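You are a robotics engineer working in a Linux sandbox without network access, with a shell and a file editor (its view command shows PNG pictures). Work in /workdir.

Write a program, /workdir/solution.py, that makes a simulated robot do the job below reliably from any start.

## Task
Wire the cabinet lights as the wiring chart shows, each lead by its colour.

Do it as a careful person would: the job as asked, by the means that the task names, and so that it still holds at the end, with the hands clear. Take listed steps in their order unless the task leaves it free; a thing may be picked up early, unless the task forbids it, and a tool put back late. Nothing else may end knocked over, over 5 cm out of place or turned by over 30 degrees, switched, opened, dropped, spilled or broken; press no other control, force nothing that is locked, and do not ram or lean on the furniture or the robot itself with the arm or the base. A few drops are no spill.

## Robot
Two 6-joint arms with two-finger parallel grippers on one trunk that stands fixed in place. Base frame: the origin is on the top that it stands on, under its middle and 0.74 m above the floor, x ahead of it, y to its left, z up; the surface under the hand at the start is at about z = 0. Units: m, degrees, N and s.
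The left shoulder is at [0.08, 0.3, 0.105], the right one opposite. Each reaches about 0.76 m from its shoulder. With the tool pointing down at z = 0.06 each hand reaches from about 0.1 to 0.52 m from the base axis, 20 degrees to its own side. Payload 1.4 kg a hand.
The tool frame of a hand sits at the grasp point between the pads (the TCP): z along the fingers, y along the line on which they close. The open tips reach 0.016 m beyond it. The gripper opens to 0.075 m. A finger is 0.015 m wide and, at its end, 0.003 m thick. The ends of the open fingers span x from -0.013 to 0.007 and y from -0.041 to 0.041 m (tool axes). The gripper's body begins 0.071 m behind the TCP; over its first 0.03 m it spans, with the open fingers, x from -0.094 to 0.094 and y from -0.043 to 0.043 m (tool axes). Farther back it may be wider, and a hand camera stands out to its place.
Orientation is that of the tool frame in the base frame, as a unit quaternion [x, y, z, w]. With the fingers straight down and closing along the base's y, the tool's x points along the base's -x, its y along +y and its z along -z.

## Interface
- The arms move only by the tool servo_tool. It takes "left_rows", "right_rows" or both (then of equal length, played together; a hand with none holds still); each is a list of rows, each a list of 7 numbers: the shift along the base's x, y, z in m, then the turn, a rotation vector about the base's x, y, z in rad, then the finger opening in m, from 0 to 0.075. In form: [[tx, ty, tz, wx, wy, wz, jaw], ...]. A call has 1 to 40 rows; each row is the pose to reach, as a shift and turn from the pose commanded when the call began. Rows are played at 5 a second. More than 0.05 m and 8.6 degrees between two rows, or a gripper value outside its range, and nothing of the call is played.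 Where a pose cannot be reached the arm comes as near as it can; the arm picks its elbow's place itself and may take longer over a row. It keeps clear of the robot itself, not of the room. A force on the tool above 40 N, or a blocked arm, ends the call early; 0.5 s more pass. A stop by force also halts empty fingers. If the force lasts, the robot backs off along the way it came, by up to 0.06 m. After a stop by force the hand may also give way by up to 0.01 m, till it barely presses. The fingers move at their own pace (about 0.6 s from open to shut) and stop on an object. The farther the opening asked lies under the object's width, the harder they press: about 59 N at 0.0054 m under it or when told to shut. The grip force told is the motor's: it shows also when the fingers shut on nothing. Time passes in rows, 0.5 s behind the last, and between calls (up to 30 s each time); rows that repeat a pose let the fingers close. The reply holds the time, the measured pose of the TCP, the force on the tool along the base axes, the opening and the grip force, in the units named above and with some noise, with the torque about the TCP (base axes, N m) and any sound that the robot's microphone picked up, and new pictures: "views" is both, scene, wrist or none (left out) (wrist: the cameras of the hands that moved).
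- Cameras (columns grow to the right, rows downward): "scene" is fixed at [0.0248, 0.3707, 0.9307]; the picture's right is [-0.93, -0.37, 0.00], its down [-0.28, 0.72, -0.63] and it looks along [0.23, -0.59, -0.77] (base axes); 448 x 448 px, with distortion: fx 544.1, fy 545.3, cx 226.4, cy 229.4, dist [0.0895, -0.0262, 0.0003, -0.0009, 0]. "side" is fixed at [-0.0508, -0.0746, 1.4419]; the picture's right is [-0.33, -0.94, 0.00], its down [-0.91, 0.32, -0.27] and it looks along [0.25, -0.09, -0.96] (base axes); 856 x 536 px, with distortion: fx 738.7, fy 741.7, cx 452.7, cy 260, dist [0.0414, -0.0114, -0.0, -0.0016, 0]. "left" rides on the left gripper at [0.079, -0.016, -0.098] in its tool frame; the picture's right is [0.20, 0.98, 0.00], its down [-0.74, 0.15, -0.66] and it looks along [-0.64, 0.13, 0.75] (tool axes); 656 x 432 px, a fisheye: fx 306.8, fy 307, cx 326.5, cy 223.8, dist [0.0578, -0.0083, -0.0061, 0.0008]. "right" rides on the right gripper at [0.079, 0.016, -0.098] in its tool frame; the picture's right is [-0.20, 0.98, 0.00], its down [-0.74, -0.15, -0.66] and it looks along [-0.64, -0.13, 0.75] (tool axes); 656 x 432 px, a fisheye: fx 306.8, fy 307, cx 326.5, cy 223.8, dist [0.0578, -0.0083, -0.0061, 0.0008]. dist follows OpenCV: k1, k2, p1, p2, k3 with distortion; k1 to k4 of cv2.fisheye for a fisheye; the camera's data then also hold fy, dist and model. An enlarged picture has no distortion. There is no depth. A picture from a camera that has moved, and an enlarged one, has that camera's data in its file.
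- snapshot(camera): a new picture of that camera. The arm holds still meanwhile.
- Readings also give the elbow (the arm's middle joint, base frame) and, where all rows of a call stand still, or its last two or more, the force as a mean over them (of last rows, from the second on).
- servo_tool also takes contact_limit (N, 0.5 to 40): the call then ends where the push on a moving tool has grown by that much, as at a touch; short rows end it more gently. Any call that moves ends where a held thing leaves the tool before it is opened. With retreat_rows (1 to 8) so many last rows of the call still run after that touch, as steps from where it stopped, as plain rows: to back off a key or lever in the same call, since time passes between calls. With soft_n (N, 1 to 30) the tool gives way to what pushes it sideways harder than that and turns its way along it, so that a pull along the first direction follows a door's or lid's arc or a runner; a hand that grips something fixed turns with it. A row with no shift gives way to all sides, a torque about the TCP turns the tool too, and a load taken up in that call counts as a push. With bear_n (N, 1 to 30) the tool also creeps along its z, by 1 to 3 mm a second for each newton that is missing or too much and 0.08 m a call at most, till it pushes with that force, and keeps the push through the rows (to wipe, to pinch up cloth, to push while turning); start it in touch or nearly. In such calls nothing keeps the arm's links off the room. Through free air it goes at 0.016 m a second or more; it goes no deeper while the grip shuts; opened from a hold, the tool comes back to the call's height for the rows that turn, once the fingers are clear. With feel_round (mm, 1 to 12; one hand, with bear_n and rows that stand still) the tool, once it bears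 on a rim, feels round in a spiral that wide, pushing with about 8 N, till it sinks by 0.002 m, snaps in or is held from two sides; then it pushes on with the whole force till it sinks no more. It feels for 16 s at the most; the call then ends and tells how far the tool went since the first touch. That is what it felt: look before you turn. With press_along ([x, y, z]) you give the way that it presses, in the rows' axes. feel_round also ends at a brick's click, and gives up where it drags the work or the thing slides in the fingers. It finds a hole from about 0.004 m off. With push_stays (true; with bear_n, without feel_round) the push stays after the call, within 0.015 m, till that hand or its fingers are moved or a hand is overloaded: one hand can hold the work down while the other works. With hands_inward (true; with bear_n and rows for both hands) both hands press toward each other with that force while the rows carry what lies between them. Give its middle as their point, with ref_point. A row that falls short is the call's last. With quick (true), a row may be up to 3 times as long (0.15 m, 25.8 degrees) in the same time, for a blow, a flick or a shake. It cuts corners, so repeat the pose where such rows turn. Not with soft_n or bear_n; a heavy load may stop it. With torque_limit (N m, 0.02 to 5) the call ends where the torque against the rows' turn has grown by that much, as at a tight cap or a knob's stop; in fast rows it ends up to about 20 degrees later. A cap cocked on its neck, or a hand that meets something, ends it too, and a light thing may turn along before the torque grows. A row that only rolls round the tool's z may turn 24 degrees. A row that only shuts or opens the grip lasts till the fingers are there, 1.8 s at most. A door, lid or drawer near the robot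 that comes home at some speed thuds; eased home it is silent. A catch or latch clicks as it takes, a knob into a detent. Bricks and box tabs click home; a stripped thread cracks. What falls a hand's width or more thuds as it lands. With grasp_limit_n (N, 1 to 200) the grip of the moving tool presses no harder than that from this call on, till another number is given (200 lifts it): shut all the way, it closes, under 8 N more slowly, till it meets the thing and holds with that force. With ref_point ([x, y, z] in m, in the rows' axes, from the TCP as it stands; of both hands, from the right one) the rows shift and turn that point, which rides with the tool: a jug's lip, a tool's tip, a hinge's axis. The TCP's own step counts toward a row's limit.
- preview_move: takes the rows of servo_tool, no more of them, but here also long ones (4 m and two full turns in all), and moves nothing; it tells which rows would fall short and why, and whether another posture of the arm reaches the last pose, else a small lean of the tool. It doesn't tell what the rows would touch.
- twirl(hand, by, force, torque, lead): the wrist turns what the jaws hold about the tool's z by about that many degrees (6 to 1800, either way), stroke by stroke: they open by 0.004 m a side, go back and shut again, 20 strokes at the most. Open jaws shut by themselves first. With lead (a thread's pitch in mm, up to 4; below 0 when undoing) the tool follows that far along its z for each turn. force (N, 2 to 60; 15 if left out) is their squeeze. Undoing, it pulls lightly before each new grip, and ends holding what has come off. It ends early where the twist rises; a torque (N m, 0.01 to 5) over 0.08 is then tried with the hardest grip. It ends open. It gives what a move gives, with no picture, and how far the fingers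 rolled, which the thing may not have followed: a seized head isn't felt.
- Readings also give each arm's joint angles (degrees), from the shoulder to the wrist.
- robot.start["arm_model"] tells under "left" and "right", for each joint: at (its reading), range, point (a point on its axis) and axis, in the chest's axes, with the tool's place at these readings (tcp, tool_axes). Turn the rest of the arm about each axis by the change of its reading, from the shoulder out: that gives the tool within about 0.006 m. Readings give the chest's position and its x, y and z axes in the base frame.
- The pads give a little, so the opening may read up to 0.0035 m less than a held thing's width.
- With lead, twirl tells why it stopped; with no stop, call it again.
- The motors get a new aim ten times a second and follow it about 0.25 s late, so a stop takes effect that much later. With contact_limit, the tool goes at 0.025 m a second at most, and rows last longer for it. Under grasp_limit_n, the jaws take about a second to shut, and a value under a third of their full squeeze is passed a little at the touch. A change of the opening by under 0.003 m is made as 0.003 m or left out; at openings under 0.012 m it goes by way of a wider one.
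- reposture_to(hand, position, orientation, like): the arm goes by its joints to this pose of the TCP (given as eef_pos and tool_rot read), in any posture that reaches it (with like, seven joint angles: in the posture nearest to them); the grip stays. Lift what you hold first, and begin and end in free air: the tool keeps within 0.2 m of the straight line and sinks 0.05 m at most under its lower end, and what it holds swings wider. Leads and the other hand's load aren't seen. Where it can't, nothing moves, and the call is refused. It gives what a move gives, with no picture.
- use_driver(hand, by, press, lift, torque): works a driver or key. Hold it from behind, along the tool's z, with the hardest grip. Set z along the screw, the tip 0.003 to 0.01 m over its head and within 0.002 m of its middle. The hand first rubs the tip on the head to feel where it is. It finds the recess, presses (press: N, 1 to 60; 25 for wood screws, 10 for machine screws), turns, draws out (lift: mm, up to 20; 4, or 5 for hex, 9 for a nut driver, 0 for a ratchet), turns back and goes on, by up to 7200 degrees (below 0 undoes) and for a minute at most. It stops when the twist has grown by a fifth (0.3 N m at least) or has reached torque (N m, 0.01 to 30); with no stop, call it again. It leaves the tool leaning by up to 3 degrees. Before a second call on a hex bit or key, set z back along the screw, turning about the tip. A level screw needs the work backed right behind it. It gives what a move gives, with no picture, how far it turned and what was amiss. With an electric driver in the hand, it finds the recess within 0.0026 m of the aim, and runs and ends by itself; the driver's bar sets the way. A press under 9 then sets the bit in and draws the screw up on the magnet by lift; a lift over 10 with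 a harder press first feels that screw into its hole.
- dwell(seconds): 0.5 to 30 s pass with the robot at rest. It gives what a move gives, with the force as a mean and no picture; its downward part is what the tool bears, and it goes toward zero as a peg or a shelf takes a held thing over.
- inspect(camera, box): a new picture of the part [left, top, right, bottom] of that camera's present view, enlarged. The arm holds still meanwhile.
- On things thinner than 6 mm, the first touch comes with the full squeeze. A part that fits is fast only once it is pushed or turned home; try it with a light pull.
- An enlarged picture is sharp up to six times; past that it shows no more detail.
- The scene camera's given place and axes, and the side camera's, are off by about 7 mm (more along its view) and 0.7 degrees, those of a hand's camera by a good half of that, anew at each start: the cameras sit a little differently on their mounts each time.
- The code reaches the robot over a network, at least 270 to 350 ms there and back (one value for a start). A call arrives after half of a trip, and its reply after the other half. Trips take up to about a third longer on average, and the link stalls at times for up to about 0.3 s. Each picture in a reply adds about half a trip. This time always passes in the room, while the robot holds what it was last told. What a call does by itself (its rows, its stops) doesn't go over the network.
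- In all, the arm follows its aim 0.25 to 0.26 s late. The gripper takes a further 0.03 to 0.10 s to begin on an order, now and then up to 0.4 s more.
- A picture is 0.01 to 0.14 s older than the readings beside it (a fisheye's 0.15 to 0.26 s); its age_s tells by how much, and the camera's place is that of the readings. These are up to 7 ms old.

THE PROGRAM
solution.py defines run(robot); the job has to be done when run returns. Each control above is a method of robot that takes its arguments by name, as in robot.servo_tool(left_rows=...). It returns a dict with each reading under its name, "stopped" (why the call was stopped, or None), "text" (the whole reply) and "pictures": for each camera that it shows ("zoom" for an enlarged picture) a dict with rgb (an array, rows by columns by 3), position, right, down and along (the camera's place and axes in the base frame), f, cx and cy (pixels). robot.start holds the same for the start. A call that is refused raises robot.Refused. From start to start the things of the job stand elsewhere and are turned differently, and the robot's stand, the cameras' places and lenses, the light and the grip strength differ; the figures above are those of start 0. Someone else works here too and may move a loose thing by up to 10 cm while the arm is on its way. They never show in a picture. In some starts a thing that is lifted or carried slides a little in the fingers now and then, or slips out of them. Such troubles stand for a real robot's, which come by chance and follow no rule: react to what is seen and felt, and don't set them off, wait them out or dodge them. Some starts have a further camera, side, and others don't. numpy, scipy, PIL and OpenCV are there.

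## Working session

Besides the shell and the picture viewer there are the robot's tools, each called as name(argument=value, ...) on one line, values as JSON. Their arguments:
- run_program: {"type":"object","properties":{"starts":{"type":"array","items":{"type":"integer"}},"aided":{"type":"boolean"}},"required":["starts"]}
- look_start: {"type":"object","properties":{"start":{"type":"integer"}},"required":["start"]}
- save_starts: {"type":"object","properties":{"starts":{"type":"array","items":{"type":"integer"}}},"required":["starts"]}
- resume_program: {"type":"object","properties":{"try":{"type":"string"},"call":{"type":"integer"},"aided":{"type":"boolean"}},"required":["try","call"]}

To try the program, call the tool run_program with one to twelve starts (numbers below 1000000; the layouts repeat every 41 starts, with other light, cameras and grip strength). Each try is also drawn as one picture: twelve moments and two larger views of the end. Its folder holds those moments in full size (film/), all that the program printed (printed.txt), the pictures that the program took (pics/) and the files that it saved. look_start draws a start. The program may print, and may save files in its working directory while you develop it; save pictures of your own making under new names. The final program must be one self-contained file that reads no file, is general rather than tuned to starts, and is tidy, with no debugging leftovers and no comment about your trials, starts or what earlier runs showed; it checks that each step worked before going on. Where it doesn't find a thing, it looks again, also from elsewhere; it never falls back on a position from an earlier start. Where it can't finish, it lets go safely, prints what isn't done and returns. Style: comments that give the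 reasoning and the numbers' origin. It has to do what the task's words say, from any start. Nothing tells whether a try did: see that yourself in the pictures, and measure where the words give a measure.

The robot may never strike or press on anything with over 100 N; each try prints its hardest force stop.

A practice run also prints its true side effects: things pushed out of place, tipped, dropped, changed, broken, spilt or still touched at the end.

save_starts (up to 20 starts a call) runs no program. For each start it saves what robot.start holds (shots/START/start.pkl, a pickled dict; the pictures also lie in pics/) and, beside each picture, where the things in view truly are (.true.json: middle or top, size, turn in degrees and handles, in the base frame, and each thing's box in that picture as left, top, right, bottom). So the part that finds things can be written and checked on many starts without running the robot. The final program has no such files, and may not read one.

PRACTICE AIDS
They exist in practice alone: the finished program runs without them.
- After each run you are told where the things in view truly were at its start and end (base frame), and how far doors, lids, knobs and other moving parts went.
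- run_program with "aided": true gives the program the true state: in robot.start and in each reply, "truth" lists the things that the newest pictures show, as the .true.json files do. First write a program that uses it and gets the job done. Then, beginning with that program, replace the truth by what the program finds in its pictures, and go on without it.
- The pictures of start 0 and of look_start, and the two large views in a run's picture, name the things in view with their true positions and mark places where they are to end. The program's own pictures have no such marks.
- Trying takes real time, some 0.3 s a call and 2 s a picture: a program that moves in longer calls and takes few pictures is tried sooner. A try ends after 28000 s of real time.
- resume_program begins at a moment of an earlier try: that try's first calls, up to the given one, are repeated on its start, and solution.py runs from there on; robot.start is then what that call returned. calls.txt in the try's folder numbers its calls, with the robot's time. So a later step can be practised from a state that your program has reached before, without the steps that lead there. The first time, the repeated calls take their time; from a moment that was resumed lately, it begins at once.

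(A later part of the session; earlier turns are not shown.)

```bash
                              if any(self.ways_in(place, socket))), 25))
        frames, covered = sighting.view.trace(colour, plug), self.tip_covered(plug)
        for arm, k, grip, jaw in self.holds(sighting, frames[:22], 2):
            hold = frames[k]
            for place in places:
                end = place @ plug.inverse() @ hold
                if not self.can_stand(arm, end, grip, JAWS[0]):
                    continue
                if not self.takes_arm(arm, grip, hold, end):
                    break
                print("aside", self.robot.n, colour, keep_off, mm(plug.t[:2]), "hold", k, jaw, arm.hand, dg(heading_of(grip)), "to", places.index(place), mm(place.t[:2]), dg(heading_of(place)), covered)  #D
                with bench.attempt(sighting, place):
                    self.hands.pinch(arm, colour, hold, grip, jaw)
                    arm.move(*self.hands.lift(arm, hold, covered or k > 4),
                             *[end.shifted(height * Z) @ grip for height in (CARRY_HEIGHT - PLUG_RADIUS, 3 * MM)], pace=0.025)
                    self.hands.let_go(arm)
                return True
        return False

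    # -- The whole ----------------------------------------------------------

    def step(self):
        """Does the next thing. True once every plug is seen to sit."""
        bench, self.colour = self.bench, None
        if not bench.wiring:
            bench.prepare()
        if len(bench.filled) == len(SOCKETS) or any("pop" in arm.heard for arm in bench.arms):
            seen = [self.sits(*bench.sockets_of(colour)) for colour in dict.fromkeys(bench.wiring.values())]
            for arm in bench.arms:
                arm.heard = ""
            if all(seen):
                return True
        self.colour = self.next_lead()
        self.advance(self.colour)
        return False

    def recover(self):
        """Leaves the hands empty and above everything, as gently as it can be done."""
        self.bench.forget_views()
        for arm in self.bench.working:
            for step in (self.hands.put_down, self.hands.let_go, self.hands.let_go):
                with suppress(Setback):
                    step(arm)
                    break

    def run(self):
        bench, done = self.bench, False
        for _ in range(self.STEPS):
            try:
                done = self.step()
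            except Setback as setback:
                print("SETBACK", self.robot.n, end=" ")  #D
                print(f"Setback: {setback}.")
                self.setbacks[self.colour] += 1
                self.recover()
            if done or not bench.wiring and self.setbacks[None] > 1:
                break
        for arm in bench.working:
            with suppress(Setback):
                bench.park(arm)
        print("All four leads are wired as the chart shows." if done else
              "Not done: " + (", ".join(socket for socket in SOCKETS if socket not in bench.filled) or "the last check"))
EOF
python - <<'EOF'
import sys; sys.path.insert(0,'/workdir/dev')
from sub import sub
import os; os.chdir('/workdir')
sub('parts/p0_head.py',[("from collections import namedtuple\nfrom itertools import product\n","from collections import Counter, namedtuple\nfrom contextlib import contextmanager, suppress\nfrom itertools import islice, product\n")])
s=open('parts/p4_plug.py').read()
s=s.replace('''def zone(xs, ys):
    return np.array([(x, y) for x in xs for y in ys]) * MM''','''def zone(xs, ys):
    """A grid of points on the table, from millimetres."""
    return np.array([(x, y, 0) for x in xs for y in ys]) * MM''')
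s=s.replace("plug(np.c_[zone((-45, -20, 0), (-12, 12)), np.zeros(6)])","plug(zone((-45, -20, 0), (-12, 12)))")
s=s.replace("frame(np.c_[zone(range(-12, 13, 2), np.r_[ys, -ys]), np.zeros(104)])","frame(zone(range(-12, 13, 2), np.r_[ys, -ys]))")
s=s.replace("frame(np.c_[zone(xs, ys), np.zeros(len(xs) * len(ys))])","frame(zone(xs, ys))")
s=s.replace("strip[:, 1:] * across","strip[:, 1:2] * across").replace("strip * [1, side]","strip * [1, side, 1]").replace("grid, found = zone(range(-3, 4), range(-3, 4)), []","grid, found = zone(range(-3, 4), range(-3, 4))[:, :2], []")
s=s.replace("PLUG_RADIUS, BODY_LENGTH, BARREL_LENGTH = 6 * MM, 26 * MM, 10 * MM\n","PLUG_RADIUS, BODY_LENGTH, BARREL_LENGTH, CABLE_RADIUS = 6 * MM, 26 * MM, 10 * MM, 2.5 * MM\n")
s=s.replace('''def fit_plug(colour,''','''PLUG_THERE = 0.28  # the outline agrees by 0.35 to 1 with a plug, and by less than 0.15 with bare mat


def fit_plug(colour,''')
open('parts/p4_plug.py','w').write(s)
sub('parts/p8_bench.py',[
('''    def find_rail(self):''','''    def prepare(self):
        """Finds the rail, looks along it, and reads the chart."""
        if not self.rail_found:
            self.find_rail()
            self.rail_found = True
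        for y in (0.33, 0.11, -0.11, -0.33):
            self.look_at((-0.14, y))
        self.read_chart()

    def find_rail(self):'''),
('''        self.wiring = {}  # socket: colour
''','''        self.rail_found = False
        self.wiring = None  # socket: colour
'''),
(("    def survey(self):","    def find(self"),""),
('''    def tries(self, sighting):
''','''    def slack(self, colour, point, behind):
        """Whether a lead, held this far behind its loose plug, reaches a point without pulling at a plug that is in."""
        return all(np.linalg.norm(point - socket_place(socket)) < LEAD_LENGTH - behind - 0.04
                   for socket in self.filled.intersection(self.sockets_of(colour)))

    @contextmanager
    def attempt(self, sighting, place):
        """Keeps the books on a step that takes a plug to a place on the table, or (None) off it."""
        self.failures.append(sighting)
        yield
        self.failures.pop()
        self.sightings = [one for one in self.sightings if one.colour != sighting.colour or not overlap(one.pose, sighting.pose)]
        if place:
            self.sightings.append(sighting._replace(pose=place))

    def tries(self, sighting):
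''')])
sub('dev/full.py',[(("def chart_pictures","def run2"),""),("    job=Job(robot)\n","    job=Job(robot); job.STEPS=26\n")])
open('dev/ev.sh','w').write('''#!/bin/bash
# top-level events of a run
grep -E "^(plug in|aside|draw|press again|SETBACK|Trace|A push|Not done|All four)|pop|thud|UNSEEN|missed|hidden" runs/$1/out.txt | sed -E 's/ +/ /g; s/\\.[0-9]*( |\\])/\\1/g; s/array//; s/the //g; s/; commanded.*//; s/stopped in row//; s/Setback: //' | cut -c1-${2:-110}
''')
EOF
bash dev/build.sh dev/full.py; python -c "
import sys; sys.path.insert(0,'dev'); import S"; ls dev/*.py | tr '\n' ' '
```

```text
dev/S.py dev/ba.py dev/ba2.py dev/ba3.py dev/cache_views.py dev/cam.py dev/data.py dev/dbg.py dev/e1.py dev/e10.py dev/e2.py dev/e3.py dev/e4.py dev/e5.py dev/e6.py dev/e7.py dev/e8.py dev/e9.py dev/full.py dev/kin.py dev/lib0.py dev/mont.py dev/pre.py dev/show.py dev/sub.py dev/t1.py dev/t10.py dev/t11.py dev/t12.py dev/t13.py dev/t14.py dev/t15.py dev/t16.py dev/t17.py dev/t18.py dev/t19.py dev/t2.py dev/t20.py dev/t21.py dev/t22.py dev/t23.py dev/t24.py dev/t25.py dev/t26.py dev/t27.py dev/t3.py dev/t30.py dev/t31.py dev/t32.py dev/t33.py dev/t34.py dev/t35.py dev/t36.py dev/t37.py dev/t38.py dev/t39.py dev/t4.py dev/t5.py dev/t6.py dev/t7.py dev/t8.py dev/t9.py dev/truth.py 
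```

```bash
cd /workdir && ls && ls parts dev && wc -l parts/*.py && cat dev/build.sh && cat dev/full.py && cat dev/dbg.py
```

```text
dev
parts
pics
runs
shots
solution.py
start0
dev:
G.pkl
G2.pkl
S.py
ba.py
ba2.py
ba3.py
build.sh
cache
cache_views.py
cam.py
data.py
dbg.py
e1.py
e10.py
e2.py
e3.py
e4.py
e5.py
e6.py
e7.py
e8.py
e9.py
ev.sh
full.py
kin.py
lib0.py
m.png
m2.png
mont.py
parts_019
parts_020
pre.py
rails.pkl
show.py
sub.py
t1.py
t10.py
t11.py
t12.py
t13.py
t14.py
t15.py
t16.py
t17.py
t18.py
t19.py
t2.py
t20.py
t21.py
t22.py
t23.py
t24.py
t25.py
t26.py
t27.py
t3.py
t30.py
t31.py
t32.py
t33.py
t34.py
t35.py
t36.py
t37.py
t38.py
t39.py
t4.py
t5.py
t6.py
t7.py
t8.py
t9.py
truth.py
x.pkl

parts:
p0_head.py
p1_geom.py
p2a_calib.py
p2b_fit.py
p3_rail.py
p4_plug.py
p5_chart.py
p6_arm.py
p7_grip.py
p8_bench.py
p9_job.py
   15 parts/p0_head.py
  153 parts/p1_geom.py
  175 parts/p2a_calib.py
   82 parts/p2b_fit.py
  129 parts/p3_rail.py
  248 parts/p4_plug.py
   37 parts/p5_chart.py
  237 parts/p6_arm.py
   66 parts/p7_grip.py
  235 parts/p8_bench.py
  495 parts/p9_job.py
 1872 total
#!/bin/bash
cd /workdir; cat parts/p*.py > dev/S.py; cat dev/S.py dev/dbg.py "$@" > solution.py
NOTES=[]
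def note(b,tag,arm,pictures,colour=None,*plugs):
    p=pictures[0]; t=arm.pose()
    NOTES.append(dict(tag=tag,n=p.n,k=len(pictures),hand=arm.hand,cam=(p.pose.t,p.pose.R),tool=(t.t,t.R),opening=arm.opening,state=b.calibration.state.copy(),truth=b.robot.truth,colour=colour,plugs=[(q.t,q.R) for q in plugs],done=set(b.filled)))
def held_truth(b,socket):
    out=''
    for t in b.robot.truth or []:
        if t['name']==b.wiring[socket]+' plug':
            c=b.calibration.rail().inverse()(t['centre'])-socket_place(socket)
            if np.linalg.norm(c)<0.04 and c[2]>-0.015: out+='T(%.0f %.0f %.1f; %.0f %.0f)'%(*mm(c),t['yaw'],t['tilt'])
    return out
def run2(robot):
    job=Job(robot); job.STEPS=26
    try: job.run()
    finally:
        pickle.dump(NOTES,open('notes.pkl','wb')); sys_out.write(f'done {len(job.bench.filled)} calls {robot.n} setbacks {sum(job.setbacks.values())}\n')
import sys; sys_out=sys.stdout

import pickle, time
class Logger:
    def __init__(s,robot):
        s._r=robot; s.start=robot.start; s.Refused=robot.Refused; s.log=[('start',{},dict(robot.start))]; s.truth=robot.start.get('truth'); s.n=0
    def __getattr__(s,name):
        def f(**k):
            t0=time.time(); o=getattr(s._r,name)(**k); s.n+=1; s.log.append((name,k,dict(o,real=time.time()-t0))); s.truth=o.get('truth',s.truth); return o
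        return f
    def save(s): pickle.dump(s.log,open('log.pkl','wb'))
def mm(v): return np.round(np.asarray(v)*1000,1)
def dg(v): return np.round(np.asarray(v)/DEG,1)
class Replay(Logger):
    """answers the first n calls from an earlier log, then goes live"""
    def __init__(s,robot,run,n):
        s.old=pickle.load(open(f'/workdir/runs/{run}/log.pkl','rb'))[:n+1]
        s._r=robot; s.start=s.old[0][2]; s.Refused=robot.Refused; s.log=[s.old[0]]; s.truth=s.start.get('truth'); s.n=0
    def __getattr__(s,name):
        def f(**k):
            s.n+=1
            if s.n<len(s.old):
                assert s.old[s.n][0]==name,(s.n,name,s.old[s.n][0]); o=s.old[s.n][2]
            else: o=getattr(s._r,name)(**k)
            s.log.append((name,k,dict(o))); s.truth=o.get('truth',s.truth); return o
        return f
def brief(o,h):
    return ' | '.join(l for l in o['text'].split('\n') if not l.startswith(('chest','left' if h=='right' else 'right',h+'_joint',h+'_elbow',h+' joints',h+'_tool_rot')))
def run(robot):
    import sys,traceback
    robot=Logger(robot); out=sys.stdout; sys.stdout=open('out.txt','w'); t0=time.time()
    try: run2(robot)
    except Exception: traceback.print_exc(file=sys.stdout); out.write(traceback.format_exc()[-600:])
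    finally:
        sys.stdout.flush(); sys.stdout=out; robot.save(); print('real',round(time.time()-t0),'cpu',round(time.process_time()))
```

```bash
cd /workdir && cat parts/p0*.py parts/p1*.py parts/p2*.py parts/p3*.py 2>/dev/null
```

```text
"""Wire the cabinet lights: plug each lead into the sockets that the chart gives."""
from collections import Counter, namedtuple
from contextlib import contextmanager, suppress
from itertools import islice, product

import cv2
import numpy as np
from scipy.ndimage import map_coordinates, minimum_filter1d, uniform_filter1d
from scipy.spatial.transform import Rotation

MM = 0.001
DEG = np.pi / 180
X, Y, Z = np.eye(3)
HANDS = ("left", "right")


# ---------------------------------------------------------------------------
# Poses and cameras
# ---------------------------------------------------------------------------

def rot(vector):
    return cv2.Rodrigues(np.asarray(vector, float))[0]


def rotvec(matrix):
    return Rotation.from_matrix(matrix).as_rotvec()


def unit(v):
    return v / np.maximum(np.linalg.norm(v, axis=-1, keepdims=True), 1e-12)


def dot(a, b):
    return (a * b).sum(-1)


def wrap(angle):
    return (angle + np.pi) % (2 * np.pi) - np.pi


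def filled(corners, count):
    """So many points on the line from each of these corners to each other one."""
    share = np.linspace(0, 1, count)[:, None, None, None]
    return (corners[:, None] * share + corners[None] * (1 - share)).reshape(-1, 3)


class Pose:
    """A place t and axes R (as columns)."""

    def __init__(self, t, R):
        self.t, self.R = np.asarray(t, float), np.asarray(R, float)

    def __matmul__(self, other):
        return Pose(self.t + self.R @ other.t, self.R @ other.R)

    def __call__(self, points):
        return np.asarray(points, float) @ self.R.T + self.t

    def inverse(self):
        return Pose(-self.R.T @ self.t, self.R.T)

    def moved(self, step, pivot=None):
        """Shifted by step[:3] and turned by step[3:] about the pivot."""
        pivot = self.t if pivot is None else pivot
        turn = rot(step[3:])
        return Pose(pivot + turn @ (self.t - pivot) + step[:3], turn @ self.R)

    def shifted(self, shift):
        return Pose(self.t + shift, self.R)

    def step_to(self, other):
        return np.r_[other.t - self.t, rotvec(other.R @ self.R.T)]


def tool_axes(heading, lean):
    """Fingers down, leaning forward by lean, with the hand's camera looking along heading."""
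    return rot(Z * heading) @ rot(-Y * lean) @ np.diag([-1.0, 1.0, -1.0])


def heading_of(pose):
    """Where a hand or a plug faces: at right angles to its y axis."""
    return np.arctan2(-pose.R[0, 1], pose.R[1, 1])


class Picture:
    """A picture with its lens. pose starts as the camera's read place in the base frame."""

    def __init__(self, data):
        self.rgb = data["rgb"]
        axes = np.array([data["right"], data["down"], data["along"]], float).T
        self.pose = Pose(data["position"], Rotation.from_matrix(axes).as_matrix())
        self.f = np.array([data["f"], data.get("fy", data["f"])], float)
        self.centre = np.array([data["cx"], data["cy"]], float)
        self.fisheye = data.get("model") == "fisheye"
        self.dist = np.array(data["dist"], float) if self.fisheye else None
        # Logarithms make edges independent of exposure; blue against red tells the mat from all else.
        log = np.log(cv2.GaussianBlur(self.rgb.astype(np.float32), (0, 0), 0.7) + 12)
        self.light, self.blue = log.mean(2), log[..., 2] - log[..., 0]
        self.usable = np.zeros(self.rgb.shape[:2], np.uint8)
        self.usable[4:-4, 4:-4] = 1
        if self.fisheye:  # its image circle ends 1.14 f from the middle
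            v, u = np.indices(self.usable.shape)
            self.usable[np.hypot(u - self.centre[0], v - self.centre[1]) > 1.11 * self.f[0]] = 0

    def _bend(self, angle):
        k, a2 = self.dist, angle * angle
        return 1 + a2 * (k[0] + a2 * (k[1] + a2 * (k[2] + a2 * k[3])))

    def project(self, points):
        p = (np.asarray(points, float) - self.pose.t) @ self.pose.R
        if self.fisheye:
            r = np.hypot(p[..., 0], p[..., 1]) + 1e-12
            angle = np.minimum(np.arctan2(r, p[..., 2]), 1.5)
            return p[..., :2] * (angle * self._bend(angle) / r)[..., None] * self.f + self.centre
        return p[..., :2] / np.maximum(p[..., 2:], 1e-3) * self.f + self.centre

    def ray(self, pixels):
        p = (np.asarray(pixels, float) - self.centre) / self.f
        if self.fisheye:
            r = np.linalg.norm(p, axis=-1, keepdims=True) + 1e-12
            angle = r
            for _ in range(10):
                angle = r / self._bend(angle)
            p = np.concatenate([p * np.sin(angle) / r, np.cos(angle)], -1)
        else:
            p = unit(np.concatenate([p, np.ones_like(p[..., :1])], -1))
        return p @ self.pose.R.T

    def sees(self, pixels):
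        return sample(self.usable, pixels, order=0) > 0

    def blank_out(self, corners, margin):
        """Marks the convex solid with these corners as unusable, and margin (rad) round it."""
        hull = cv2.convexHull(np.clip(self.project(filled(corners, 5)), -4000, 4000).astype(np.int32))
        cv2.fillConvexPoly(self.usable, hull, 0)
        cv2.polylines(self.usable, [hull], True, 0, int(2 * margin * self.f[0]) + 1)


def sample(image, pixels, order=1):
    return map_coordinates(image, [pixels[..., 1], pixels[..., 0]], order=order, mode="constant")


def normals(picture, points, along, outward):
    """Pixels of outline points, and there the unit directions along and out of the outline."""
    pixels = picture.project(points)
    tangent = unit(picture.project(points + 1e-4 * along) - pixels)
    normal = tangent[..., ::-1] * [1, -1]
    side = np.sign(dot(picture.project(points + 1e-4 * outward) - pixels, normal))
    return pixels, tangent, normal * side[..., None]


def slopes(image, pixels, tangent, normal, offsets):
    """The image's rise over 1.5 px across an outline, at these offsets from it."""
    across = np.r_[offsets[0] - 0.75 + 0.5 * np.arange(len(offsets) + 3)]
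    line = pixels[:, None] + across[None, :, None] * normal[:, None]
    profile = sum(sample(image, line + k * tangent[:, None]) for k in (-1, 0, 1)) / 3
    return profile[:, 3:] - profile[:, :-3]


def peaks(response, offsets):
    """Per row, the offset and the height of the highest true peak."""
    inner = response[:, 1:-1]
    inner = np.where((inner >= response[:, :-2]) & (inner >= response[:, 2:]), inner, 0)
    row, column = np.arange(len(response)), inner.argmax(1) + 1
    before, height, after = (response[row, column + k] for k in (-1, 0, 1))
    shift = 0.25 * (before - after) / np.minimum(before - 2 * height + after, -1e-9)
    return offsets[column] + np.clip(shift, -0.25, 0.25), inner.max(1)


# ---------------------------------------------------------------------------
# The arms, and where they truly are
# ---------------------------------------------------------------------------

class Chain:
    """One arm's kinematics, from robot.start["arm_model"], in the base frame."""

    JOINTS = [0, 1, 3, 4, 5, 6]  # the third of the seven listed joints is fixed

    def __init__(self, start, hand):
        model = start["arm_model"][hand]
        chest = Pose(start["chest position"], np.array(start["chest axes"]).T)
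        self.rest = np.array(model["at"])[self.JOINTS] * DEG
        self.low, self.high = np.array(model["range"])[self.JOINTS].T * DEG
        self.points = chest(np.array(model["point"])[self.JOINTS])
        self.axes = unit(np.array(model["axis"])[self.JOINTS] @ chest.R.T)
        self.tool = chest @ Pose(model["tcp"], Rotation.from_matrix(np.array(model["tool_axes"]).T).as_matrix())

    def forward(self, angles):
        """The tool's pose, the joints' places, and the tool's shift and turn per joint angle."""
        link, points, axes = Pose(np.zeros(3), np.eye(3)), [], []
        for point, axis, turn in zip(self.points, self.axes, angles - self.rest):
            points.append(link(point))
            axes.append(link.R @ axis)
            R = rot(axis * turn)
            link = link @ Pose(point - R @ point, R)
        tool, points, axes = link @ self.tool, np.array(points), np.array(axes)
        return tool, points, np.r_[np.cross(axes, tool.t - points).T, axes.T]

    def solve(self, pose, angles=None):
        """Joint angles for a pose, and whether they reach it."""
        angles = self.rest if angles is None else angles
        weight = np.array([1, 1, 1, 0.2, 0.2, 0.2])  # a radian counts as a hand's length
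        for _ in range(40):
            tool, _, jacobian = self.forward(angles)
            miss, jacobian = weight * tool.step_to(pose), weight[:, None] * jacobian
            if np.linalg.norm(miss) < 0.3 * MM:
                return angles, True
            step = np.linalg.solve(jacobian.T @ jacobian + 1e-4 * np.eye(6), jacobian.T @ miss)
            angles = np.clip(angles + step * min(1, 0.4 / np.abs(step).max()), self.low, self.high)
        return angles, False

    def weight_torques(self, tool, points, jacobian):
        """Rough gravity torques; the links are taken as about a kilogram each."""
        middles = (points[1] + points[2]) / 2, (points[2] + points[3]) / 2, (points[5] + tool.t) / 2
        torques = np.zeros(6)
        for last, middle in zip((2, 3, 6), middles):
            torques[:last] += dot(jacobian[3:, :last].T, np.cross(middle - points[:last], -11 * Z))
        return torques


class Calibration:
    """A Kalman filter that turns motor readings into true poses in the rail's frame.

    Its state is the rail's place (x, y, turn) and, for each arm, six joint offsets, six
    joint sags per N m, and the shift and turn of the camera on its mount.
    """

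    SPREAD = np.r_[[2 * DEG] * 6, [0.1 * DEG] * 3, [0.8 * DEG] * 3, [3.5 * MM] * 3, [0.4 * DEG] * 3]
    # What no such model foretells, the play of the joints: the scatter of its residuals on the rail.
    PLAY = np.array([0.7 * MM] * 3 + [0.3 * DEG] * 3)

    def __init__(self, start):
        self.chains = {hand: Chain(start, hand) for hand in HANDS}
        self.part = {hand: slice(3 + 18 * i, 21 + 18 * i) for i, hand in enumerate(HANDS)}
        self.mounts = {hand: read_pose(start, hand).inverse() @ Picture(start["pictures"][hand]).pose
                       for hand in HANDS}
        self.state = np.zeros(39)
        self.spread = np.diag(np.r_[20 * MM, 20 * MM, 3 * DEG, self.SPREAD, self.SPREAD] ** 2)

    def rail(self):
        """The rail's frame in the base frame."""
        return Pose([*self.state[:2], 0], rot(Z * self.state[2]))

    def mount(self, hand):
        """The camera in the tool's frame."""
        return self.mounts[hand].moved(self.state[self.part[hand]][12:])

    def true_pose(self, hand, read, angles):
        """The tool in the rail's frame, and how its camera moves with the filter's state."""
        chain, errors = self.chains[hand], self.state[self.part[hand]]
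        ideal, points, jacobian = chain.forward(angles)
        torques = chain.weight_torques(ideal, points, jacobian)
        bent = chain.forward(angles + errors[:6] + errors[6:12] * torques)[0]
        to_rail = self.rail().inverse()
        tool = to_rail @ read.moved(ideal.step_to(bent))

        joints = np.r_[to_rail.R @ jacobian[:3], to_rail.R @ jacobian[3:]]
        lever = -tool.R @ self.mounts[hand].t
        mount = np.block([[tool.R, np.cross(tool.R.T, lever).T], [np.zeros((3, 3)), tool.R]])
        effect = np.zeros((6, 39))
        effect[:3, :2] = -to_rail.R[:, :2]
        effect[:, 2] = np.r_[-np.cross(Z, tool.t), -Z]
        effect[:, self.part[hand]] = np.c_[joints, joints * torques, mount]
        return tool, effect

    def reading_for(self, hand, target, angles=None):
        """The reading that puts the tool truly at target, its joint angles, and whether it is in reach."""
        rail = self.rail()
        read = goal = rail @ target
        for _ in range(2):
            angles, reached = self.chains[hand].solve(read, angles)
            read = read.moved((rail @ self.true_pose(hand, read, angles)[0]).step_to(goal))
        return read, angles, reached

    def learn(self, effect, prior, found, posterior):
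        """Takes in that a quantity with this prior spread turned out to be found +- posterior."""
        gain = self.spread @ effect.T @ np.linalg.inv(prior)
        self.state = self.state + gain @ found
        self.spread = self.spread - gain @ (prior - posterior) @ gain.T

    def learn_fingertips(self, hand, picture, opening):
        """Corrects the camera's place on the hand by where the two fingertips show."""
        picture.pose = self.mount(hand)
        tips = np.array([FINGER_TIP + side * Y * (opening / 2 + FINGER_END) for side in (-1, 1)])
        found = [find_fingertip(picture, tip) for tip in tips]
        if any(pixel is None for pixel in found):
            return False
        expected = picture.project(tips)
        effect = np.zeros((4, 39))
        for k in range(6):
            picture.pose = self.mount(hand).moved(1e-4 * np.eye(6)[k])
            effect[:, self.part[hand].start + 12 + k] = (picture.project(tips) - expected).ravel() / 1e-4
        noise = (0.002 * picture.f[0]) ** 2 * np.eye(4)  # 0.3 mm at the tips
        known = effect @ self.spread @ effect.T
        miss = (np.array(found) - expected).ravel()
        if miss @ np.linalg.solve(known + noise, miss) > 30:
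            return False
        self.learn(effect, known + noise, miss, np.zeros((4, 4)))
        return True


def read_pose(reply, hand):
    return Pose(reply[hand + "_eef_pos"], Rotation.from_quat(reply[hand + "_tool_rot"]).as_matrix())


# The finger, in the tool's frame, as its own camera and the other hand's show it. The near corner
# of its tip is the point that stands out in a picture; its far edge slopes away at 42 degrees.
FINGER_TIP = np.array([7, 0, 16]) * MM
FINGER_END = 2.2 * MM  # from the pad's face to the middle of the rounded end
FINGER_PARTS = [np.array(corners) * MM for corners in (
    [(7, 0, 16), (7, 3.3, 16), (-6, 0, 16), (-6, 3.3, 16), (7, 0, -6), (7, 6.5, -6), (-26, 0, -6)],
    [(7, 0, -6), (7, 6.5, -6), (-26, 0, -6), (7, 0, -75), (7, 26, -50), (7, 26, -75), (-68, 0, -50)])]
PALM = np.array([(x, y, z) for x in (8, 20) for y in (-48, 48) for z in (-64, -125)]) * MM


def find_fingertip(picture, tip):
    """The outermost pixel of the dark finger near where its tip is expected, against a lighter ground."""
    pixel = picture.project(tip)
    outward = unit(picture.project(tip + MM * Z) - pixel)
    reach = 0.09 * picture.f[0]  # 12 mm at the tips: over three times the mount's error
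    v, u = np.indices(picture.light.shape)
    near = np.hypot(u - pixel[0], v - pixel[1]) < reach
    finger, ground = np.percentile(picture.light[near], [4, 70])
    if ground < finger + 0.35:
        return None
    dark = (near & (picture.light < (finger + ground) / 2)
            & (picture.blue < np.percentile(picture.blue[near], 70) - 0.1))
    count, labels, stats, _ = cv2.connectedComponentsWithStats(dark.astype(np.uint8))
    if count < 2:
        return None
    pixels = np.argwhere(labels == 1 + stats[1:, cv2.CC_STAT_AREA].argmax())[:, ::-1]
    height = pixels @ outward
    cap = pixels[height > height.max() - 0.002 * picture.f[0] - 0.5].mean(0)
    cap = cap + outward * (height.max() - cap @ outward)
    return cap if np.linalg.norm(cap - pixel) < 0.85 * reach else None


def blank_out_hand(picture, tool, opening, margin):
    for side in (-1, 1):
        for part in FINGER_PARTS:
            picture.blank_out(tool((part + Y * opening / 2) * [1, side, 1]), margin)
    picture.blank_out(tool(PALM), margin)



# ---------------------------------------------------------------------------
# Fitting a thing's outline to pictures
# ---------------------------------------------------------------------------
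# The camera's pose is given, and corrected, in the frame of the thing.

EDGE_FULL = 0.15  # a rise of the logarithm over 1.5 px that counts as a clear edge


def pixel_motion(picture, points, pivot):
    """How the points' pixels move as the camera shifts and turns about the pivot: n x 2 x 6."""
    pixels = picture.project(points)
    steps = [-1e-5 * axis for axis in np.eye(3)] + [-1e-5 * np.cross(axis, points - pivot) for axis in np.eye(3)]
    return np.stack([(picture.project(points + step) - pixels) / 1e-5 for step in steps], -1)


def outline_guesses(model, picture, pivot, prior, random):
    """A few camera corrections that lay the model's outline on edges, searched over the prior's whole range."""
    points, along, out, contrast = model.outline(picture)
    if len(points) < 20:
        return []
    pixels, _, normal = normals(picture, points, along, out)
    motion = pixel_motion(picture, points, pivot)
    root = np.linalg.cholesky(prior)
    reach = np.median(np.linalg.norm(motion @ root, axis=(1, 2)))
    guesses, width = np.zeros((1, 6)), 1.3
    for blur in [b for b in (7, 4.5, 3, 2) if b < reach]:
        trials = guesses[random.integers(len(guesses), size=2500)] + width * random.normal(size=(2500, 6))
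        moved = (pixels + np.einsum("nij,kj->kni", motion @ root, trials)).astype(np.float32)
        rise = 0
        for channel, image in enumerate((picture.light, picture.blue)):
            smooth = cv2.GaussianBlur(image, (0, 0), blur)
            for axis in (0, 1):
                slope = cv2.Sobel(smooth, cv2.CV_32F, 1 - axis, axis, scale=blur / 8) * picture.usable
                rise = rise + cv2.remap(slope, moved, None, cv2.INTER_NEAREST) * contrast[:, channel] * normal[:, axis]
        score = np.tanh(rise / 0.2).sum(1) - 0.5 * dot(trials, trials)
        guesses, width = trials[np.argsort(-score)[:40]], min(0.6 * width, blur / reach)
    return [root @ guess for guess in guesses[:40:10]]


def settle_outline(model, pictures, start, pivot, prior, step, reaches):
    """Refines a camera correction on the nearest edges; gives it, its spread and the outline's agreement."""
    stiffness = np.linalg.inv(prior)
    for reach in reaches:
        rows, misses, weights, expected = [], [], [], 0
        for picture in pictures:
            picture.pose = start.moved(step, pivot)
            points, along, out, contrast = model.outline(picture)
            if not len(points):
                continue
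            pixels, tangent, normal = normals(picture, points, along, out)
            scale = 1 if picture.fisheye else 2  # an enlarged picture's edges are wider
            offsets = np.arange(-reach * scale, reach * scale + 0.1, 0.5)
            offset, height = peaks(contrast[:, :1] * slopes(picture.light, pixels, tangent, normal, offsets)
                                   + contrast[:, 1:] * slopes(picture.blue, pixels, tangent, normal, offsets), offsets)
            rows.append(np.einsum("ni,nij->nj", normal, pixel_motion(picture, points, pivot)) / scale)
            misses.append(offset / scale)
            weights.append(np.where(height > 0.25 * EDGE_FULL, np.minimum(height / EDGE_FULL, 1), 0))
            expected += len(points)
        if expected < 20:
            return step, prior, 0.0
        rows, misses, weights = map(np.concatenate, (rows, misses, weights))
        change, noise = np.zeros(6), max(0.3 * reach, 0.6)
        for _ in range(6):
            trust = weights / (noise ** 2 + 3 * (misses - rows @ change) ** 2)
            information = rows.T @ (rows * trust[:, None]) + stiffness
            change = np.linalg.solve(information, rows.T @ (trust * misses) - stiffness @ step)
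        step = step + change
    agreement = (weights * (np.abs(misses - rows @ change) < 0.8)).sum() / expected
    return step, np.linalg.inv(information), agreement


def fit_outline(model, pictures, start, pivot, prior):
    """The correction of the camera's pose that the model in its pictures asks for; searched in the first."""
    for picture in pictures:
        picture.pose = start
    guesses = outline_guesses(model, pictures[0], pivot, prior, np.random.default_rng(0))
    fits = [settle_outline(model, pictures[:1], start, pivot, prior, guess, (6, 4, 3, 2))
            for guess in [np.zeros(6)] + [guess for guess in guesses if guess.any()]]
    step = max(fits, key=lambda fit: fit[2] - 0.002 * fit[0] @ np.linalg.solve(prior, fit[0]))[0]
    return settle_outline(model, pictures, start, pivot, prior, step, (3, 2, 1.5))

# ---------------------------------------------------------------------------
# The rail
# ---------------------------------------------------------------------------
# Its frame: the origin is on the table under the middle of the row of sockets, x goes into the
# sockets, y to the left, z up. The sizes (mm) come from fitting this model to hand pictures of it.

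BOARD_FRONT, BOARD_BACK, BOARD_END, BOARD_TOP = 2.3, 100.4, 430, 15.2
UNIT_TOP, SOCKET_HEIGHT, SOCKET_RADIUS = 43.3, 29.5, 2.8
# left end, right end, depth, rounding, finish
UNITS = [(410, 340.2, 70.5, 2.3, "metal"), (300, 150, 56, 3.3, "white"), (109.4, 9.6, 56, 3.3, "dark"),
         (-30.4, -229.6, 56.2, 2.3, "metal"), (-270, -399.5, 56.2, 2.3, "metal")]
DIFFUSERS = [(-38.2, -221.8), (-277.8, -391.9)]  # the bars' white strips: x from 24 to 50.2
SOCKETS = {"SPOT IN": 375, "DRIVER A": 264.5, "DRIVER B": 184.4, "DIMMER IN": 85.5, "DIMMER OUT": 33.6,
           "LONG BAR IN": -60.3, "LONG BAR LINK": -200, "SHORT BAR IN": -335}
# How lightness and blueness rise on crossing an outline outward.
CONTRASTS = {"board": (-0.5, 1.0), "metal": (1.0, -1.0), "dark": (1.0, 0.0), "bright": (-1.0, 0.0)}


def socket_place(name):
    return np.array([0, SOCKETS[name], SOCKET_HEIGHT]) * MM


class RailModel:
    """Points on the edges of the rail that can show as outlines."""

    def __init__(self):
        rows = []

        def edge(start, end, faces, kind, rounding=0.0, gap=5.0):
            start, end = np.array(start, float), np.array(end, float)
            count = max(2, round(np.linalg.norm(end - start) / gap))
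            for share in (np.arange(count) + 0.5) / count:
                rows.append([*(start + share * (end - start)), *unit(end - start), *faces[0], *faces[1],
                             rounding, *CONTRASTS[kind]])

        def circle(middle, radius, axis, count, kind):
            for angle in np.arange(count) * 2 * np.pi / count:
                out = rot(axis * angle) @ Y
                rows.append([*(middle + radius * out), *np.cross(axis, out), *out, *out, 0, *CONTRASTS[kind]])

        front, back, end, top = BOARD_FRONT, BOARD_BACK, BOARD_END, BOARD_TOP
        edge((front, end, 0), (front, -end, 0), (-X, -Z), "board", gap=7)
        edge((back, end, top), (back, -end, top), (X, Z), "board", gap=10)
        for side in (1, -1):
            edge((front, side * end, top), (back, side * end, top), (side * Y, Z), "board")
            edge((front, side * end, 0), (back, side * end, 0), (side * Y, -Z), "board")
            edge((front, side * end, 0), (front, side * end, top), (side * Y, -X), "board", gap=3)
        for left, right, depth, r, finish in UNITS:
            if finish == "white":  # too like the board to give an outline
                continue
            left, right, near, far, low, high = left - r, right + r, 0.7 + r, depth - r, 15.7 + r, UNIT_TOP - r
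            edge((near, left, low), (near, right, low), (-X, -Z), finish, r)
            edge((far, left, high), (far, right, high), (X, Z), finish, r)
            for y, out in ((left, Y), (right, -Y)):
                edge((near, y, low), (near, y, high), (out, -X), finish, r, gap=3)
                edge((far, y, low), (far, y, high), (out, X), finish, r)
                edge((near, y, high), (far, y, high), (out, Z), finish, r)
                edge((near, y, low), (far, y, low), (out, -Z), finish, r)
        for left, right in DIFFUSERS:
            for x, out in ((24, -X), (50.2, X)):
                edge((x, left, 44.6), (x, right, 44.6), (out, out), "bright")
            for y, out in ((left, Y), (right, -Y)):
                edge((24, y, 44.6), (50.2, y, 44.6), (out, out), "bright", gap=4)
        circle(np.array([44.1, SOCKETS["SPOT IN"], 44.6]), 21.1, Z, 28, "bright")  # the spot's lens
        for y in SOCKETS.values():
            circle(np.array([0, y, SOCKET_HEIGHT]), SOCKET_RADIUS, X, 12, "dark")
        rows = np.array(rows)
        self.points, self.along = rows[:, :3] * MM, rows[:, 3:6]
        self.faces, self.rounding, self.contrast = (rows[:, 6:9], rows[:, 9:12]), rows[:, 12:13] * MM, rows[:, 13:]

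    def outline(self, picture):
        """The outline points that the picture should show: places, directions, outward normals, contrasts."""
        eye = picture.pose.t
        out = unit(np.cross(self.along, self.points - eye))
        out *= np.sign(dot(out, self.faces[0] + self.faces[1]))[:, None]
        points = self.points + self.rounding * out
        shown = (dot(out, self.faces[0]) > -0.02) & (dot(out, self.faces[1]) > -0.02)
        shown &= (np.linalg.norm(points - eye, axis=1) < 0.45) & picture.sees(picture.project(points))
        for left, right, depth, _, _ in UNITS:  # hidden behind a unit, taken a little smaller for its rounding
            box = np.array([[1.8, right + 1.3, BOARD_TOP], [depth - 1.3, left - 1.3, UNIT_TOP - 1.3]]) * MM
            cuts = (box[:, None] - points) / (eye - points + 1e-12)
            enter, leave = cuts.min(0).max(1), cuts.max(0).min(1)
            shown &= ~((leave > enter) & (enter > 0.03))
        return points[shown], self.along[shown], out[shown], self.contrast[shown]


RAIL = RailModel()


def mat_blueness(picture):
    """The mat is the one large blue thing; this is its blueness under the camera's colour cast."""
    blue = picture.blue[(picture.usable > 0) & (picture.blue > 0.1)]
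    return float(np.median(blue)) if len(blue) > 500 else 0.4


def search_rail(pictures):
    """The rail's rough x, y and turn in the base frame, from pictures placed in that frame, best first.

    The pictures are laid flat at the units' half height and matched, at every turn, with a pale
    board that has a dark dimmer on it and mat before it and at its ends.
    """
    cell = 5 * MM
    xs, ys = np.arange(0.0, 0.9, cell), np.arange(-0.9, 0.9, cell)
    ground = np.stack(np.broadcast_arrays(xs[:, None], ys[None], 0.03), -1)
    mat, pale, dark = np.zeros((3, len(xs), len(ys)), np.float32)
    for picture in pictures:
        pixels = picture.project(ground)
        seen = picture.sees(pixels) & (np.linalg.norm(ground - picture.pose.t, axis=-1) < 0.5)
        level = mat_blueness(picture)
        blue = sample(picture.blue, pixels) - level
        light = sample(picture.light, pixels) - np.median(picture.light[picture.blue > level - 0.1])
        plain = seen & (blue < -0.2) & (blue > -0.8)
        mat += seen * np.where(blue > -0.2, 1, -1)
        pale += seen * np.where(plain & (light > -0.5), 1, -1)
        dark += seen * np.where(plain & (light < -0.5), 1, -0.3)
    found = []
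    offsets = np.stack(np.broadcast_arrays(np.arange(-95, 96)[:, None], np.arange(-95, 96)[None], 0), -1) * cell
    for turn in np.arange(-60, 61, 3) * DEG:
        x, y = np.moveaxis(offsets @ rot(Z * turn) / MM, -1, 0)[:2]
        dimmer = (x > 0) & (x < 60) & (y > UNITS[2][1]) & (y < UNITS[2][0])
        board = (x > 0) & (x < BOARD_BACK) & (np.abs(y) < BOARD_END)
        around = (x > -50) & (x < BOARD_BACK) & (np.abs(y) < BOARD_END + 40) & ~board
        score = sum(cv2.filter2D(layer, -1, weight.astype(np.float32), borderType=cv2.BORDER_CONSTANT)
                    for layer, weight in ((mat, around), (pale, 0.5 * (board & ~dimmer)), (dark, 2.0 * dimmer)))
        i, j = np.unravel_index(score.argmax(), score.shape)
        found.append((score[i, j], xs[i], ys[j], turn))
    return [np.array(place[1:]) for place in sorted(found, reverse=True)]
```

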